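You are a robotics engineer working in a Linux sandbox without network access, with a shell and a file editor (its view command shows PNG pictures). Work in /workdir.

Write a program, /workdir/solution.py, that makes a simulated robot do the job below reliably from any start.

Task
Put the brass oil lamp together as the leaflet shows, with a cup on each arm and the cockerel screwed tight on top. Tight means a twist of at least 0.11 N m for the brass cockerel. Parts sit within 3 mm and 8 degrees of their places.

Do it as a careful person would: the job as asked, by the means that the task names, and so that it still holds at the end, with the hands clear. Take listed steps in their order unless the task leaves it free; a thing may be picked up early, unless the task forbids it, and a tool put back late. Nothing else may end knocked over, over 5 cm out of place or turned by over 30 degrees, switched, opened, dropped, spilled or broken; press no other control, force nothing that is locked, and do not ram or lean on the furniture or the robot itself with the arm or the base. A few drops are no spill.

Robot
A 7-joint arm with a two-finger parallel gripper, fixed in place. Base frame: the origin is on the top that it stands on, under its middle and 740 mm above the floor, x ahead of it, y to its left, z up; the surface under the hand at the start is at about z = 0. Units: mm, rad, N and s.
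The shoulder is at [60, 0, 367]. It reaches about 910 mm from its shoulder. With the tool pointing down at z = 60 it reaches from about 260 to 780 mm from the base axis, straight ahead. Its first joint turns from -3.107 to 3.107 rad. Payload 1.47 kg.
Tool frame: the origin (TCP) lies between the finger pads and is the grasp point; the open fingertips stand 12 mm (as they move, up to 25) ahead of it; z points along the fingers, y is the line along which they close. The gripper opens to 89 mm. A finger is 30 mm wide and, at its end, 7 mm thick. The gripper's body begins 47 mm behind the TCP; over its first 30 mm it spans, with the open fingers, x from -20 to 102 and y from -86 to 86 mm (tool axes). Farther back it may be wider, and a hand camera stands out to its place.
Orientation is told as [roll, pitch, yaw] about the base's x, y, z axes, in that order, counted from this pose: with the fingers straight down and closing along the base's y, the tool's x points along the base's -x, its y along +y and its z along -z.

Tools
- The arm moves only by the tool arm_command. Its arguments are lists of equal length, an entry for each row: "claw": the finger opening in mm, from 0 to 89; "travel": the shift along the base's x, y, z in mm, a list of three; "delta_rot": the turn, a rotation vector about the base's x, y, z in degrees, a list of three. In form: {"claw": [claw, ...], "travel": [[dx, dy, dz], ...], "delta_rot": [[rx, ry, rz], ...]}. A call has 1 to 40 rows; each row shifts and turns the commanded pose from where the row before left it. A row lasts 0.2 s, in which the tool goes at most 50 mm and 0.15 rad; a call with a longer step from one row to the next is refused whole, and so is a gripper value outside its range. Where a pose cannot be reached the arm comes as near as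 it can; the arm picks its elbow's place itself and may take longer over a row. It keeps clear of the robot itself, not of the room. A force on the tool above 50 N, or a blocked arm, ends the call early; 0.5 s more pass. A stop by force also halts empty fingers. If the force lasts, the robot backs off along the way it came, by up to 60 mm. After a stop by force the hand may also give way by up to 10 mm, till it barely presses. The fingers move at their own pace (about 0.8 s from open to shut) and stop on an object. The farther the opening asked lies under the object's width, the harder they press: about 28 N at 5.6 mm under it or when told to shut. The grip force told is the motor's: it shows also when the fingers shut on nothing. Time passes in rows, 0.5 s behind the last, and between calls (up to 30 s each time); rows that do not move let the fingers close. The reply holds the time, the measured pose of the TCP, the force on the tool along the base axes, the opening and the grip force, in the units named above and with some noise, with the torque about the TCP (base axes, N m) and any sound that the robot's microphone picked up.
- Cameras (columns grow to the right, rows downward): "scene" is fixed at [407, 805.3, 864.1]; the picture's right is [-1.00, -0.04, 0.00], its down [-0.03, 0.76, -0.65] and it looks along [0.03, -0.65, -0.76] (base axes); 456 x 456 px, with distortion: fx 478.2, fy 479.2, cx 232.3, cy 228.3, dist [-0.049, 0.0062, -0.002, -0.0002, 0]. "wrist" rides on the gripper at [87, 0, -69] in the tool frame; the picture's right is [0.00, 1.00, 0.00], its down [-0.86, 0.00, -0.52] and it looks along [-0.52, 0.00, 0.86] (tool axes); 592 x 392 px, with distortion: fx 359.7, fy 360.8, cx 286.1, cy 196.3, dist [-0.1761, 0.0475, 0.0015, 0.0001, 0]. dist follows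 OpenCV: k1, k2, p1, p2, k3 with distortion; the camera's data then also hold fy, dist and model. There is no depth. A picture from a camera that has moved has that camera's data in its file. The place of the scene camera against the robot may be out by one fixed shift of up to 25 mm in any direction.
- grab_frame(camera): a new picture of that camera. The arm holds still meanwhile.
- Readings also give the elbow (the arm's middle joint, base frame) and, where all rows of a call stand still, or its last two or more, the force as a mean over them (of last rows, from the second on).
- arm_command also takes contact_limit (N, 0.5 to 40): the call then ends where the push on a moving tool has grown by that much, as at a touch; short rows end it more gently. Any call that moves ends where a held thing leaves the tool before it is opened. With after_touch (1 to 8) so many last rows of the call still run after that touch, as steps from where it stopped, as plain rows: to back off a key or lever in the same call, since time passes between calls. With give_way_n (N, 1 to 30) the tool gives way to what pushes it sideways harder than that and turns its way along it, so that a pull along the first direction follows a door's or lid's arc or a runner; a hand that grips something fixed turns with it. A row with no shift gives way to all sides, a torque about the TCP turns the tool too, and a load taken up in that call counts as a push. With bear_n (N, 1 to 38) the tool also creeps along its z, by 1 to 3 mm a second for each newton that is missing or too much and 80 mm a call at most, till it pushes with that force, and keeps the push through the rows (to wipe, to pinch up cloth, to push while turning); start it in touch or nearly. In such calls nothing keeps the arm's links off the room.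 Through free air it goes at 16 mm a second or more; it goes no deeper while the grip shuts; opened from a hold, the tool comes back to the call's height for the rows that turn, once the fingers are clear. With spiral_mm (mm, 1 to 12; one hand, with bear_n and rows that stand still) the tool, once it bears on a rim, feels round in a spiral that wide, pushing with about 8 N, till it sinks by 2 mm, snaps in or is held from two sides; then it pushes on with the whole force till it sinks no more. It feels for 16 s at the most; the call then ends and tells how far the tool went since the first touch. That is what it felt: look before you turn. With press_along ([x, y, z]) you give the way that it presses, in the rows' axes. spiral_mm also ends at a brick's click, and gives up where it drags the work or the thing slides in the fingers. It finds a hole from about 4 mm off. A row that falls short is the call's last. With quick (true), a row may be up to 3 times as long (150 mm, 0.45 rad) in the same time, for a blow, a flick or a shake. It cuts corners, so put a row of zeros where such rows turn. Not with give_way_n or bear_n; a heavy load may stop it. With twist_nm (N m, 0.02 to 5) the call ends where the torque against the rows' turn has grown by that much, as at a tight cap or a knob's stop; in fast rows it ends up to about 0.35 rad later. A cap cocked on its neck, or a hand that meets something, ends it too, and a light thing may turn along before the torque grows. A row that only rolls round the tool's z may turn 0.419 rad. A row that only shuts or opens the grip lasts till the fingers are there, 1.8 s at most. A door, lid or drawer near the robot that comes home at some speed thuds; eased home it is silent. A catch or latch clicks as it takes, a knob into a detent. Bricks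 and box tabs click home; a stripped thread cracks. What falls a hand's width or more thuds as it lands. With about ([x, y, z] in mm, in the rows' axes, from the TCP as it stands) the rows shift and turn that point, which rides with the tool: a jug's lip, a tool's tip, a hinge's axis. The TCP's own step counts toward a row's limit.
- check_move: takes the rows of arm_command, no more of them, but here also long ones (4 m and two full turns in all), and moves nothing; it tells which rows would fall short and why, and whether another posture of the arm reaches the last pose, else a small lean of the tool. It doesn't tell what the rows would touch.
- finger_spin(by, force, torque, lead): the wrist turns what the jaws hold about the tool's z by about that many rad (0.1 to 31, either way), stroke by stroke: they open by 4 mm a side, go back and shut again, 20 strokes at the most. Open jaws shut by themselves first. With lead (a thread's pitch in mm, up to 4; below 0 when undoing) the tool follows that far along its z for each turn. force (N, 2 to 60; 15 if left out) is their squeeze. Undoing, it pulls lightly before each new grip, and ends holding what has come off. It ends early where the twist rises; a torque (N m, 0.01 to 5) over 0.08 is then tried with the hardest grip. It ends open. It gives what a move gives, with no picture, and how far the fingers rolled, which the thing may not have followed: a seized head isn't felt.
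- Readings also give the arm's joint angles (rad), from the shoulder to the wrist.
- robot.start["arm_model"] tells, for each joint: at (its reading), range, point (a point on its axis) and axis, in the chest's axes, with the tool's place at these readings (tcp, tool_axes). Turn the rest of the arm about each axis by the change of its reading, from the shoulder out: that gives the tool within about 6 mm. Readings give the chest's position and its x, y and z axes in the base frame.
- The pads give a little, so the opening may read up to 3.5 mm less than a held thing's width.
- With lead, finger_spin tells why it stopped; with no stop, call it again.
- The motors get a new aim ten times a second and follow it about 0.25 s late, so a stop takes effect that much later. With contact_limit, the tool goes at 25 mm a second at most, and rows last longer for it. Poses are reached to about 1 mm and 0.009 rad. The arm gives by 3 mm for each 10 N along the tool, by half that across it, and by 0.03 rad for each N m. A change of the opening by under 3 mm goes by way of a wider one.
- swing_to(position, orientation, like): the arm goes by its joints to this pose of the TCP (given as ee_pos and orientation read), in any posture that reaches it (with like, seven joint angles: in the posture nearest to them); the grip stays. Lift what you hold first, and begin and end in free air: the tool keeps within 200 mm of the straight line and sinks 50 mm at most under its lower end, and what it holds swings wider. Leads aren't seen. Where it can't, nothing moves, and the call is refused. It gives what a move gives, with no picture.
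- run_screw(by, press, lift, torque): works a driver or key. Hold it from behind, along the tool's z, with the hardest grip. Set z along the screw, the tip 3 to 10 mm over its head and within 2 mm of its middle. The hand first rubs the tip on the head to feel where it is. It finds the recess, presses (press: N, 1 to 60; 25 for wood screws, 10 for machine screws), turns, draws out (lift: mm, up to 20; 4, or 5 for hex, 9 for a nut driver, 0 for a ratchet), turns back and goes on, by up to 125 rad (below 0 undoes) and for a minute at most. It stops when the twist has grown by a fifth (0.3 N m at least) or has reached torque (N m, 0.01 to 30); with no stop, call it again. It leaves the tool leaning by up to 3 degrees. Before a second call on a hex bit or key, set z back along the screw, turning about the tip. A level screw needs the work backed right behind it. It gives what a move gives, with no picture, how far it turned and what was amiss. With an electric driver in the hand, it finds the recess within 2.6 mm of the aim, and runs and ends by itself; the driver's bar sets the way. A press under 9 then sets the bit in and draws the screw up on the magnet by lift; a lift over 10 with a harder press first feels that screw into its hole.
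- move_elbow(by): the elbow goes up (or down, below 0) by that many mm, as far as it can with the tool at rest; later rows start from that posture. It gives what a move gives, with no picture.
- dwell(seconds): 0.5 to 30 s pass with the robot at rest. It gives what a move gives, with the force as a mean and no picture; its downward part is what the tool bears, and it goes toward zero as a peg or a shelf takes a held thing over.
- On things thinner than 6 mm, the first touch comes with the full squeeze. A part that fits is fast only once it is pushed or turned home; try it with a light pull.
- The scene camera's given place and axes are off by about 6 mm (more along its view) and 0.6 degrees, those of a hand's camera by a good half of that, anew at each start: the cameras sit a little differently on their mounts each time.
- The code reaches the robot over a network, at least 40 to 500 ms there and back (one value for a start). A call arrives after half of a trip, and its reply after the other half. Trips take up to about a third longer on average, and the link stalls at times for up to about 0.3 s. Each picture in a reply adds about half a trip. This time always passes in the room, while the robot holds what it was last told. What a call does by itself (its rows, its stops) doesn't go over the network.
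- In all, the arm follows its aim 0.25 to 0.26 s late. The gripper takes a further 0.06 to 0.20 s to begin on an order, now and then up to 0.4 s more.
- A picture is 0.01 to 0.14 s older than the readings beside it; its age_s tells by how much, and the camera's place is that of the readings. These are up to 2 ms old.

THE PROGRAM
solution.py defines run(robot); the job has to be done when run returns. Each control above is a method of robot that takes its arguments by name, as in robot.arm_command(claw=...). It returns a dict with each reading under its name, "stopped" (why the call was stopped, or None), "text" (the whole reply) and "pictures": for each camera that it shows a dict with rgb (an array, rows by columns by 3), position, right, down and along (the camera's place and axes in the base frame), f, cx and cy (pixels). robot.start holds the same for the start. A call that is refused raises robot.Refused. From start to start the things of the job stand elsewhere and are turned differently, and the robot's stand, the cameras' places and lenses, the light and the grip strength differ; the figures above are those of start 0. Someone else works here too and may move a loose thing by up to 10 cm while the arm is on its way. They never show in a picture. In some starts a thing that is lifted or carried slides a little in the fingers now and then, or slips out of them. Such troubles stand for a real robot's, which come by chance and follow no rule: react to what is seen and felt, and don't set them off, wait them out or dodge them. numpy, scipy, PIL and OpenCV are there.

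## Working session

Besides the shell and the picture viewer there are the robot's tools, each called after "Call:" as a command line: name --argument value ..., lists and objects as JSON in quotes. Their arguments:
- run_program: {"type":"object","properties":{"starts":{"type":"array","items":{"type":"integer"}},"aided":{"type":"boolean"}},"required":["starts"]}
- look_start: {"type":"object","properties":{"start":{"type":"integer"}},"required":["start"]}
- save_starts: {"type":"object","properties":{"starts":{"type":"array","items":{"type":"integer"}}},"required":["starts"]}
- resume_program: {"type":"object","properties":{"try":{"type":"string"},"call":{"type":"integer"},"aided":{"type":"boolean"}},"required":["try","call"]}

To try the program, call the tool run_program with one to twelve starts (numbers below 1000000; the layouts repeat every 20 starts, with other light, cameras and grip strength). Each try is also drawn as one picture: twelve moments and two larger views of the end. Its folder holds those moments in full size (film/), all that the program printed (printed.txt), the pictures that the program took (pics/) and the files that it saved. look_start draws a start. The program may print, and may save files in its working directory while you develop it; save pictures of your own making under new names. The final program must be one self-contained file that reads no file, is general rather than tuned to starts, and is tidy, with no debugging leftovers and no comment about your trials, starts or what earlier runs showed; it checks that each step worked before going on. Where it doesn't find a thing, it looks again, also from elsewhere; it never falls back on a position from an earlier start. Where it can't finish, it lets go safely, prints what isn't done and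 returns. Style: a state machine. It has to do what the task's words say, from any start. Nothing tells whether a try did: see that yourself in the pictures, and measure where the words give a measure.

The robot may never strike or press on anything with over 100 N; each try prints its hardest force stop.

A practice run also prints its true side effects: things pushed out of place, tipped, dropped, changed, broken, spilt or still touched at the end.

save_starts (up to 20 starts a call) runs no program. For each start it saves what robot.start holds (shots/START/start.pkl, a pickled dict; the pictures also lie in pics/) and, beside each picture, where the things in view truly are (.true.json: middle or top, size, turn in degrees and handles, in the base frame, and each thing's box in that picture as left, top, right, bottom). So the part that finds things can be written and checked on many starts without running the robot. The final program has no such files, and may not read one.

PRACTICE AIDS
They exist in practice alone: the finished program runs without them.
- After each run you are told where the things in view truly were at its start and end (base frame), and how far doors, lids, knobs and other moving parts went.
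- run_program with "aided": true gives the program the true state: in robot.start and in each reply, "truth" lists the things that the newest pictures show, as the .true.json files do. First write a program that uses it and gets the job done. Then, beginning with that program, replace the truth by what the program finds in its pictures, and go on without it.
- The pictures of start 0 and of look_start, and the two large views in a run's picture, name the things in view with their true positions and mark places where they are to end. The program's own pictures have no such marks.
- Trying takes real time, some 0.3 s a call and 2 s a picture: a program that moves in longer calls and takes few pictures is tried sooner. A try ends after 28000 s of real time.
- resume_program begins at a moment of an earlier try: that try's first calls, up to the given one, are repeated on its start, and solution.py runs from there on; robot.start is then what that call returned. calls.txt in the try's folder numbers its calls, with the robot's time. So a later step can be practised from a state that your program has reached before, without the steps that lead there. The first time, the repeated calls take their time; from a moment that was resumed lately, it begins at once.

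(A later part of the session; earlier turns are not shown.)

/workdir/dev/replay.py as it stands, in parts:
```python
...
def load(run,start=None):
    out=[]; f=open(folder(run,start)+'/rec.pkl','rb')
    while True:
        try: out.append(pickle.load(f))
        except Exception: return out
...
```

Call:
run_program --starts '[210,211,212,213,214,215,216,217,219,220,223,227]'

```text
start 210: the program ran to its end; ended at 945 s after 395 calls; force stops 0; side effects: none; picture: runs/039_start210/film.png
truly, at the start (base frame, mm): lamp foot middle [284.0, 50.0, 102.0], turned -101.0 degrees; drip pan middle [640.0, 173.0, 11.0], turned 114.0 degrees; tall column middle [399.0, -23.0, 33.0], turned 2.0 degrees; three-armed branch middle [290.0, -250.0, 13.0], turned -72.0 degrees; oil cup middle [743.0, 426.0, 17.0], turned -146.0 degrees; oil cup middle [600.0, 341.0, 17.0], turned 18.0 degrees; oil cup middle [442.0, 214.0, 17.0], turned 55.0 degrees; round bead middle [462.0, -4.0, 18.0], turned 134.0 degrees; brass cockerel middle [159.0, -198.0, 34.0], turned -161.0 degrees; leaflet middle [665.0, -112.0, 133.0], turned -135.0 degrees
truly, at the end (base frame, mm): lamp foot middle [323.0, 116.0, 102.0], turned -105.0 degrees; drip pan middle [322.0, 117.0, 51.0], turned 75.0 degrees; tall column middle [323.0, 116.0, 95.0], turned 4.0 degrees; three-armed branch middle [336.0, 124.0, 141.0], turned -61.0 degrees; oil cup middle [379.0, 147.0, 155.0], turned -12.0 degrees; oil cup middle [321.0, 52.0, 155.0], turned -22.0 degrees; oil cup middle [268.0, 149.0, 155.0], turned -177.0 degrees; round bead middle [322.0, 116.0, 172.0], turned -178.0 degrees; brass cockerel middle [323.0, 117.0, 224.0], turned -99.0 degrees
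Looking for the foot.
Looking for the cup.
The lamp is assembled.

start 211: the program ran to its end; ended at 813 s after 403 calls; force stops 0; side effects: none; picture: runs/039_start211/film.png
truly, at the start (base frame, mm): lamp foot middle [311.0, 190.0, 102.0], turned 157.0 degrees; drip pan middle [634.0, 208.0, 11.0], turned -132.0 degrees; tall column middle [457.0, -66.0, 33.0], turned 140.0 degrees; three-armed branch middle [476.0, 87.0, 13.0], turned 104.0 degrees; oil cup middle [440.0, 270.0, 17.0], turned -105.0 degrees; oil cup middle [803.0, 291.0, 17.0], turned 17.0 degrees; oil cup middle [620.0, 408.0, 17.0], turned -37.0 degrees; round bead middle [440.0, -206.0, 18.0], turned -32.0 degrees; brass cockerel middle [264.0, -111.0, 34.0], turned -166.0 degrees
truly, at the end (base frame, mm): lamp foot middle [312.0, 191.0, 102.0], turned 157.0 degrees; drip pan middle [312.0, 191.0, 51.0], turned -55.0 degrees; tall column middle [311.0, 191.0, 95.0], turned -163.0 degrees; three-armed branch middle [298.0, 198.0, 141.0], turned 60.0 degrees; oil cup middle [312.0, 126.0, 155.0], turned 109.0 degrees; oil cup middle [367.0, 222.0, 155.0], turned 159.0 degrees; oil cup middle [257.0, 223.0, 155.0], turned -155.0 degrees; round bead middle [312.0, 190.0, 172.0], turned 7.0 degrees; brass cockerel middle [313.0, 191.0, 224.0], turned 174.0 degrees; leaflet middle [737.0, -2.0, 133.0], turned -138.0 degrees
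The cup slipped from the fingers.
Looking for the cup.
The cup slipped from the fingers.
Looking for the cup.
The cup slipped from the fingers.
Looking for the cup.
The lamp is assembled.

start 212: the program ran to its end; ended at 749 s after 411 calls; force stops 0; side effects: none; picture: runs/039_start212/film.png
truly, at the start (base frame, mm): lamp foot middle [509.0, 80.0, 102.0], turned 125.0 degrees; drip pan middle [504.0, 462.0, 11.0], turned 147.0 degrees; tall column middle [376.0, -108.0, 33.0], turned 53.0 degrees; three-armed branch middle [269.0, 102.0, 13.0], turned 87.0 degrees; oil cup middle [448.0, 236.0, 17.0], turned -62.0 degrees; oil cup middle [543.0, 297.0, 17.0], turned 74.0 degrees; oil cup middle [591.0, 192.0, 17.0], turned 26.0 degrees; round bead middle [320.0, -61.0, 18.0], turned -168.0 degrees; brass cockerel middle [229.0, -147.0, 34.0], turned 71.0 degrees; leaflet middle [524.0, -205.0, 133.0], turned -129.0 degrees
truly, at the end (base frame, mm): lamp foot middle [510.0, 80.0, 102.0], turned 125.0 degrees; drip pan middle [511.0, 80.0, 51.0], turned 73.0 degrees; tall column middle [511.0, 80.0, 95.0], turned 20.0 degrees; three-armed branch middle [511.0, 96.0, 141.0], turned 0.0 degrees; oil cup middle [455.0, 47.0, 155.0], turned 63.0 degrees; oil cup middle [511.0, 144.0, 155.0], turned -176.0 degrees; oil cup middle [566.0, 47.0, 155.0], turned 22.0 degrees; round bead middle [511.0, 80.0, 172.0], turned -76.0 degrees; brass cockerel middle [509.0, 79.0, 224.0], turned 51.0 degrees
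The column slipped from the fingers.
Looking for the column.
Looking for the column.
The lamp is assembled.

start 213: the program ran to its end; ended at 867 s after 381 calls; force stops 0; side effects: none; picture: runs/039_start213/film.png
truly, at the start (base frame, mm): lamp foot middle [515.0, 59.0, 102.0], turned 117.0 degrees; drip pan middle [685.0, 273.0, 11.0], turned -89.0 degrees; tall column middle [303.0, 144.0, 33.0], turned -67.0 degrees; three-armed branch middle [285.0, -31.0, 13.0], turned -136.0 degrees; oil cup middle [507.0, 386.0, 17.0], turned 78.0 degrees; oil cup middle [444.0, 189.0, 17.0], turned 128.0 degrees; oil cup middle [735.0, 438.0, 17.0], turned -140.0 degrees; round bead middle [361.0, 105.0, 18.0], turned -38.0 degrees; brass cockerel middle [420.0, -112.0, 34.0], turned 39.0 degrees; leaflet middle [676.0, -100.0, 133.0], turned -134.0 degrees
truly, at the end (base frame, mm): lamp foot middle [516.0, 59.0, 102.0], turned 117.0 degrees; drip pan middle [516.0, 60.0, 51.0], turned -143.0 degrees; tall column middle [516.0, 59.0, 95.0], turned -59.0 degrees; three-armed branch middle [524.0, 73.0, 141.0], turned -30.0 degrees; oil cup middle [549.0, 115.0, 155.0], turned 49.0 degrees; oil cup middle [453.0, 60.0, 155.0], turned -166.0 degrees; oil cup middle [549.0, 4.0, 155.0], turned -59.0 degrees; round bead middle [516.0, 59.0, 172.0], turned -112.0 degrees; brass cockerel middle [515.0, 58.0, 224.0], turned 36.0 degrees; leaflet middle [676.0, -100.0, 133.0], turned -134.0 degrees
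The pan slipped from the fingers.
Looking for the pan.
The lamp is assembled.

start 214: the program ran to its end; ended at 663 s after 325 calls; force stops 0; side effects: none; picture: runs/039_start214/film.png
truly, at the start (base frame, mm): lamp foot middle [318.0, 202.0, 102.0], turned -11.0 degrees; drip pan middle [636.0, 239.0, 11.0], turned -131.0 degrees; tall column middle [488.0, 77.0, 33.0], turned -150.0 degrees; three-armed branch middle [235.0, -33.0, 13.0], turned -129.0 degrees; oil cup middle [514.0, 300.0, 17.0], turned 88.0 degrees; oil cup middle [525.0, 155.0, 17.0], turned 105.0 degrees; oil cup middle [672.0, 443.0, 17.0], turned -65.0 degrees; round bead middle [391.0, 14.0, 18.0], turned 96.0 degrees; brass cockerel middle [339.0, -125.0, 34.0], turned 118.0 degrees; leaflet middle [674.0, -54.0, 133.0], turned -136.0 degrees
truly, at the end (base frame, mm): lamp foot middle [319.0, 201.0, 102.0], turned -11.0 degrees; drip pan middle [320.0, 201.0, 51.0], turned -61.0 degrees; tall column middle [319.0, 201.0, 95.0], turned -103.0 degrees; three-armed branch middle [324.0, 185.0, 141.0], turned -163.0 degrees; oil cup middle [339.0, 140.0, 155.0], turned -78.0 degrees; oil cup middle [257.0, 214.0, 155.0], turned -66.0 degrees; oil cup middle [362.0, 247.0, 155.0], turned 180.0 degrees; round bead middle [319.0, 201.0, 172.0], turned 126.0 degrees; brass cockerel middle [320.0, 201.0, 224.0], turned 143.0 degrees
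The lamp is assembled.

start 215: the program ran to its end; ended at 716 s after 343 calls; force stops 0; side effects: none; picture: runs/039_start215/film.png
truly, at the start (base frame, mm): lamp foot middle [521.0, 31.0, 102.0], turned -56.0 degrees; drip pan middle [608.0, 163.0, 11.0], turned -135.0 degrees; tall column middle [344.0, 96.0, 33.0], turned -154.0 degrees; three-armed branch middle [327.0, -136.0, 13.0], turned 1.0 degrees; oil cup middle [842.0, 213.0, 17.0], turned 71.0 degrees; oil cup middle [425.0, 111.0, 17.0], turned -145.0 degrees; oil cup middle [661.0, 292.0, 17.0], turned 14.0 degrees; round bead middle [429.0, -58.0, 18.0], turned -138.0 degrees; brass cockerel middle [249.0, -2.0, 34.0], turned 134.0 degrees; leaflet middle [662.0, -120.0, 133.0], turned -135.0 degrees
truly, at the end (base frame, mm): lamp foot middle [521.0, 32.0, 102.0], turned -56.0 degrees; drip pan middle [521.0, 32.0, 51.0], turned -173.0 degrees; tall column middle [520.0, 31.0, 95.0], turned -154.0 degrees; three-armed branch middle [520.0, 47.0, 141.0], turned 0.0 degrees; oil cup middle [576.0, -1.0, 155.0], turned 160.0 degrees; oil cup middle [465.0, -1.0, 155.0], turned -15.0 degrees; oil cup middle [521.0, 95.0, 155.0], turned 123.0 degrees; round bead middle [520.0, 32.0, 172.0], turned -147.0 degrees; brass cockerel middle [520.0, 30.0, 224.0], turned 51.0 degrees; leaflet middle [662.0, -120.0, 133.0], turned -135.0 degrees
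The lamp is assembled.

start 216: the program ran to its end; ended at 608 s after 339 calls; force stops 0; side effects: none; picture: runs/039_start216/film.png
truly, at the start (base frame, mm): lamp foot middle [247.0, -331.0, 102.0], turned 149.0 degrees; drip pan middle [230.0, -133.0, 11.0], turned 6.0 degrees; tall column middle [51.0, -361.0, 33.0], turned 41.0 degrees; three-armed branch middle [300.0, -589.0, 13.0], turned 3.0 degrees; oil cup middle [367.0, -48.0, 17.0], turned -166.0 degrees; oil cup middle [-15.0, -164.0, 17.0], turned -22.0 degrees; oil cup middle [308.0, 132.0, 17.0], turned -141.0 degrees; round bead middle [123.0, -285.0, 18.0], turned 89.0 degrees; brass cockerel middle [165.0, -480.0, 34.0], turned 1.0 degrees; leaflet middle [495.0, -333.0, 133.0], turned -90.0 degrees
truly, at the end (base frame, mm): lamp foot middle [246.0, -331.0, 102.0], turned 149.0 degrees; drip pan middle [245.0, -330.0, 51.0], turned -57.0 degrees; tall column middle [246.0, -331.0, 95.0], turned 60.0 degrees; three-armed branch middle [258.0, -319.0, 141.0], turned -48.0 degrees; oil cup middle [259.0, -392.0, 155.0], turned 113.0 degrees; oil cup middle [185.0, -310.0, 155.0], turned -95.0 degrees; oil cup middle [294.0, -287.0, 155.0], turned -93.0 degrees; round bead middle [246.0, -330.0, 172.0], turned 90.0 degrees; brass cockerel middle [245.0, -331.0, 224.0], turned 5.0 degrees; leaflet middle [495.0, -333.0, 133.0], turned -90.0 degrees
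The lamp is assembled.

start 217: the program ran to its end; ended at 855 s after 383 calls; force stops 0; side effects: none; picture: runs/039_start217/film.png
truly, at the start (base frame, mm): lamp foot middle [489.0, 30.0, 102.0], turned 51.0 degrees; drip pan middle [477.0, 272.0, 11.0], turned 137.0 degrees; tall column middle [587.0, 194.0, 33.0], turned 95.0 degrees; three-armed branch middle [308.0, -106.0, 13.0], turned 27.0 degrees; oil cup middle [309.0, 166.0, 17.0], turned 151.0 degrees; oil cup middle [449.0, 428.0, 17.0], turned -155.0 degrees; oil cup middle [723.0, 185.0, 17.0], turned -145.0 degrees; round bead middle [214.0, -6.0, 18.0], turned 90.0 degrees; brass cockerel middle [186.0, -188.0, 34.0], turned -103.0 degrees
truly, at the end (base frame, mm): lamp foot middle [489.0, 27.0, 102.0], turned 52.0 degrees; drip pan middle [489.0, 28.0, 51.0], turned 90.0 degrees; tall column middle [489.0, 27.0, 95.0], turned 106.0 degrees; three-armed branch middle [474.0, 27.0, 141.0], turned 90.0 degrees; oil cup middle [426.0, 27.0, 155.0], turned -132.0 degrees; oil cup middle [522.0, 83.0, 155.0], turned 142.0 degrees; oil cup middle [521.0, -29.0, 155.0], turned -96.0 degrees; round bead middle [490.0, 27.0, 172.0], turned -3.0 degrees; brass cockerel middle [490.0, 28.0, 224.0], turned -114.0 degrees; leaflet middle [607.0, -118.0, 133.0], turned -137.0 degrees
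Looking for the bead.
Looking for the bead.
The lamp is assembled.

start 219: the program ran to its end; ended at 840 s after 398 calls; force stops 0; side effects: none; picture: runs/039_start219/film.png
truly, at the start (base frame, mm): lamp foot middle [448.0, 291.0, 102.0], turned 169.0 degrees; drip pan middle [185.0, 336.0, 11.0], turned 4.0 degrees; tall column middle [506.0, 181.0, 33.0], turned 165.0 degrees; three-armed branch middle [639.0, 259.0, 13.0], turned 9.0 degrees; oil cup middle [302.0, 123.0, 17.0], turned 22.0 degrees; oil cup middle [-51.0, 291.0, 17.0], turned -126.0 degrees; oil cup middle [26.0, 307.0, 17.0], turned 93.0 degrees; round bead middle [201.0, 117.0, 18.0], turned 96.0 degrees; brass cockerel middle [638.0, 125.0, 34.0], turned 27.0 degrees; leaflet middle [391.0, 528.0, 133.0], turned 2.0 degrees
truly, at the end (base frame, mm): lamp foot middle [447.0, 290.0, 102.0], turned 169.0 degrees; drip pan middle [447.0, 290.0, 51.0], turned -9.0 degrees; tall column middle [447.0, 290.0, 95.0], turned 172.0 degrees; three-armed branch middle [443.0, 306.0, 141.0], turned 15.0 degrees; oil cup middle [401.0, 245.0, 155.0], turned -67.0 degrees; oil cup middle [430.0, 351.0, 155.0], turned -107.0 degrees; oil cup middle [509.0, 274.0, 155.0], turned -53.0 degrees; round bead middle [447.0, 290.0, 172.0], turned -155.0 degrees; brass cockerel middle [449.0, 290.0, 224.0], turned 174.0 degrees; leaflet middle [391.0, 528.0, 133.0], turned 2.0 degrees
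The cockerel slipped from the fingers.
Looking for the cockerel.
The cockerel has slid in the fingers and is gripped anew.
Looking for the cockerel.
The lamp is assembled.

start 220: the program ran to its end; ended at 628 s after 342 calls; force stops 0; side effects: none; picture: runs/039_start220/film.png
truly, at the start (base frame, mm): lamp foot middle [400.0, 88.0, 102.0], turned 104.0 degrees; drip pan middle [523.0, 231.0, 11.0], turned 47.0 degrees; tall column middle [601.0, 126.0, 33.0], turned 163.0 degrees; three-armed branch middle [251.0, -61.0, 13.0], turned -41.0 degrees; oil cup middle [697.0, 349.0, 17.0], turned 46.0 degrees; oil cup middle [527.0, 13.0, 17.0], turned -149.0 degrees; oil cup middle [353.0, 331.0, 17.0], turned 155.0 degrees; round bead middle [287.0, -232.0, 18.0], turned -165.0 degrees; brass cockerel middle [282.0, 173.0, 34.0], turned 57.0 degrees
truly, at the end (base frame, mm): lamp foot middle [400.0, 89.0, 102.0], turned 104.0 degrees; drip pan middle [400.0, 88.0, 51.0], turned 7.0 degrees; tall column middle [400.0, 89.0, 95.0], turned 125.0 degrees; three-armed branch middle [416.0, 92.0, 141.0], turned -78.0 degrees; oil cup middle [464.0, 102.0, 155.0], turned 120.0 degrees; oil cup middle [381.0, 27.0, 155.0], turned -121.0 degrees; oil cup middle [357.0, 136.0, 155.0], turned -79.0 degrees; round bead middle [401.0, 88.0, 172.0], turned -107.0 degrees; brass cockerel middle [399.0, 88.0, 224.0], turned 40.0 degrees
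The lamp is assembled.

start 223: the program ran to its end; ended at 613 s after 328 calls; force stops 0; side effects: none; picture: runs/039_start223/film.png
truly, at the start (base frame, mm): lamp foot middle [301.0, -336.0, 102.0], turned -170.0 degrees; drip pan middle [298.0, -143.0, 11.0], turned -135.0 degrees; tall column middle [110.0, -268.0, 33.0], turned -176.0 degrees; three-armed branch middle [331.0, -628.0, 13.0], turned 166.0 degrees; oil cup middle [233.0, -480.0, 17.0], turned 1.0 degrees; oil cup middle [111.0, -147.0, 17.0], turned 79.0 degrees; oil cup middle [215.0, -2.0, 17.0], turned 164.0 degrees; round bead middle [177.0, -556.0, 18.0], turned 158.0 degrees; brass cockerel middle [154.0, -658.0, 34.0], turned -126.0 degrees; leaflet middle [532.0, -328.0, 133.0], turned -90.0 degrees
truly, at the end (base frame, mm): lamp foot middle [301.0, -336.0, 102.0], turned -170.0 degrees; drip pan middle [302.0, -336.0, 51.0], turned -109.0 degrees; tall column middle [301.0, -336.0, 95.0], turned 178.0 degrees; three-armed branch middle [315.0, -344.0, 141.0], turned -123.0 degrees; oil cup middle [356.0, -371.0, 155.0], turned 90.0 degrees; oil cup middle [245.0, -365.0, 155.0], turned -5.0 degrees; oil cup middle [305.0, -271.0, 155.0], turned -149.0 degrees; round bead middle [301.0, -336.0, 172.0], turned 141.0 degrees; brass cockerel middle [302.0, -335.0, 224.0], turned -131.0 degrees; leaflet middle [532.0, -328.0, 133.0], turned -90.0 degrees
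The lamp is assembled.

start 227: the program ran to its end; ended at 735 s after 379 calls; force stops 0; side effects: none; picture: runs/039_start227/film.png
truly, at the start (base frame, mm): lamp foot middle [409.0, 169.0, 102.0], turned -147.0 degrees; drip pan middle [645.0, 190.0, 11.0], turned -142.0 degrees; tall column middle [530.0, 32.0, 33.0], turned 5.0 degrees; three-armed branch middle [351.0, -106.0, 13.0], turned -130.0 degrees; oil cup middle [538.0, 279.0, 17.0], turned 157.0 degrees; oil cup middle [681.0, 352.0, 17.0], turned -56.0 degrees; oil cup middle [822.0, 342.0, 17.0], turned -126.0 degrees; round bead middle [377.0, 36.0, 18.0], turned -149.0 degrees; brass cockerel middle [291.0, 93.0, 34.0], turned -133.0 degrees; leaflet middle [648.0, -104.0, 133.0], turned -130.0 degrees
truly, at the end (base frame, mm): lamp foot middle [410.0, 169.0, 102.0], turned -147.0 degrees; drip pan middle [409.0, 169.0, 51.0], turned 169.0 degrees; tall column middle [409.0, 170.0, 95.0], turned 30.0 degrees; three-armed branch middle [426.0, 169.0, 141.0], turned -91.0 degrees; oil cup middle [378.0, 114.0, 155.0], turned -52.0 degrees; oil cup middle [379.0, 225.0, 155.0], turned -119.0 degrees; oil cup middle [473.0, 169.0, 155.0], turned 64.0 degrees; round bead middle [410.0, 169.0, 172.0], turned -162.0 degrees; brass cockerel middle [411.0, 170.0, 224.0], turned -157.0 degrees
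Looking for the column.
The lamp is assembled.
```

```bash
cd /workdir && export OMP_NUM_THREADS=1 && python - <<'E'
import json,glob,numpy as np,cv2
rows=[]
for r,s,old,new in (('038',200,(400,88),(386,5)),('038',207,(409,169),(358,190)),('039',210,(284,50),(323,116))):
    ims=[]
    for f in sorted(glob.glob(f'runs/{r}_start{s}/pics/*wrist.json'))[:12]:
        d=json.load(open(f)); p=np.array(d['position']); R=np.array([d['right'],d['down'],d['along']])
        im=cv2.imread(f[:-4]+'png')
        for c,col in ((old,(0,0,255)),(new,(0,255,0))):
            uv,_=cv2.projectPoints((R@(np.array([*c,20.])-p))[None],np.zeros(3),np.zeros(3),np.array([[d['f'],0,d['cx']],[0,d.get('fy',d['f']),d['cy']],[0,0,1]]),np.array(d.get('dist',[0]*5),float))
            cv2.circle(im,tuple(uv.ravel().astype(int).tolist()),9,col,3)
        cv2.putText(im,f'{s} '+f.split('/')[-1][:3]+f' camera z {p[2]:.0f}',(5,380),0,1.1,(255,255,255),2)
        ims.append(cv2.resize(im,(222,147)))
    rows.append(np.hstack(ims[5:11]))
ends=[]
for d in sorted(glob.glob('runs/03[89]_*')):
    im=cv2.imread(sorted(glob.glob(d+'/pics/*wrist.png'))[-1])[::-1,::-1].copy()
    cv2.putText(im,d[-3:]+' end',(5,35),0,1.2,(255,255,255),3); ends.append(cv2.resize(im,(222,147)))
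rows+=[np.hstack(ends[i:i+6]) for i in range(0,24,6)]
cv2.imwrite('dev/v.png',np.vstack(rows))
E
cmp solution.py runs/039_start227/solution.py && echo "same as last run"; python dev/lint.py; grep -n -i "dbg\|truth\|open(\|pickle\|imwrite\|start [0-9]" solution.py
for k in "slipped from" "has slid" "LOWER" "assembled" "cracked"; do echo "$k: $(cat runs/03[89]_*/printed.txt | grep -c "$k") times in $(grep -l "$k" runs/03[89]_*/printed.txt | wc -l) tries"; done
```

```text
same as last run
[] 1857 []
slipped from: 10 times in 6 tries
has slid: 5 times in 4 tries
LOWER: 1 times in 1 tries
assembled: 24 times in 24 tries
cracked: 0 times in 0 tries
```

View /workdir/dev/v.png

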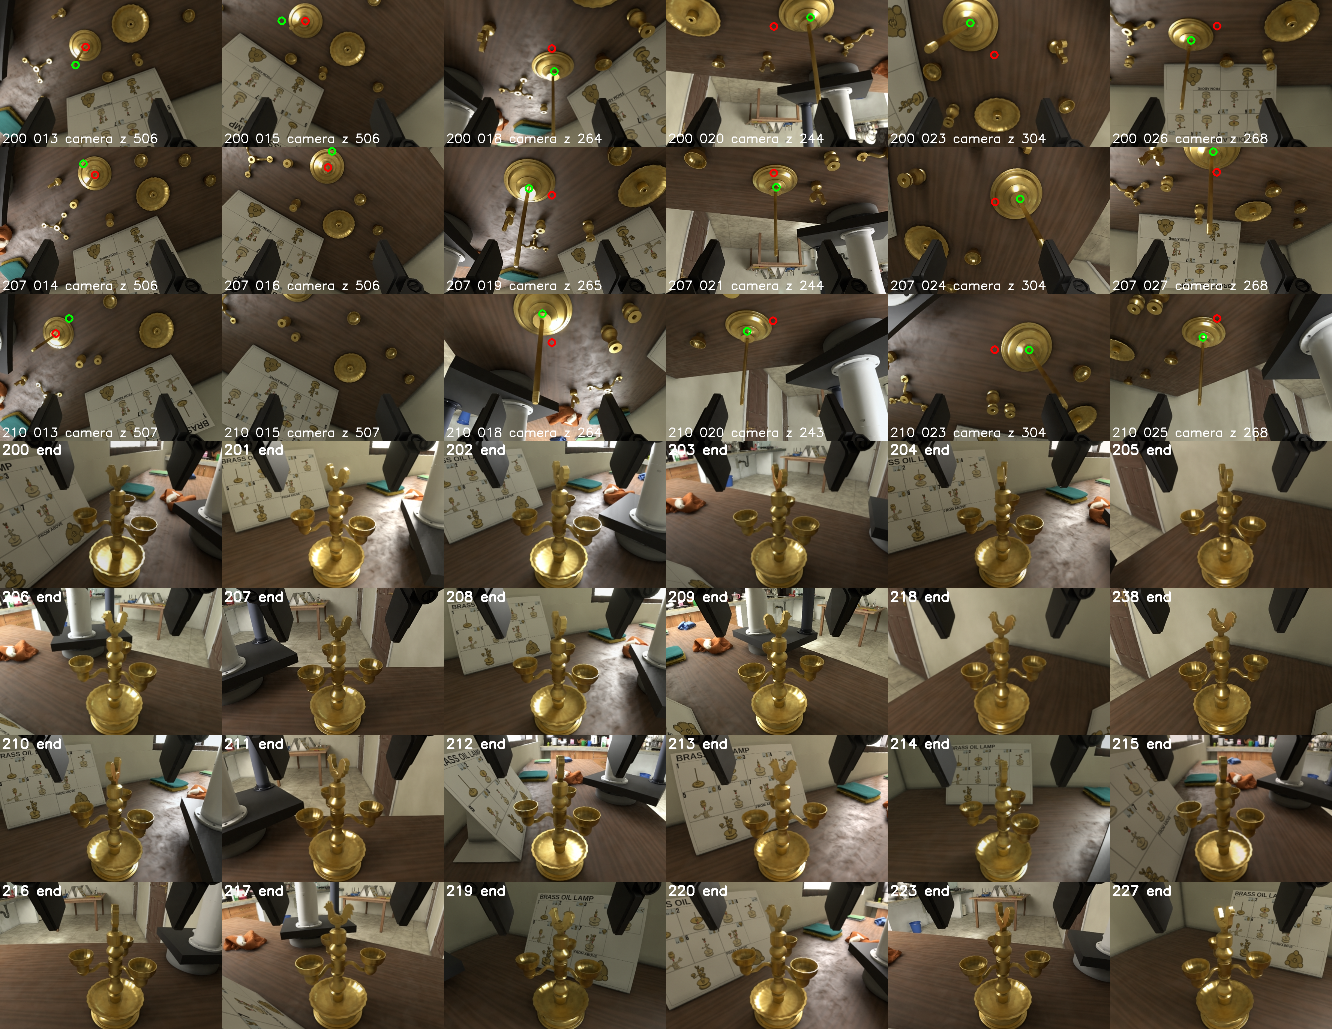

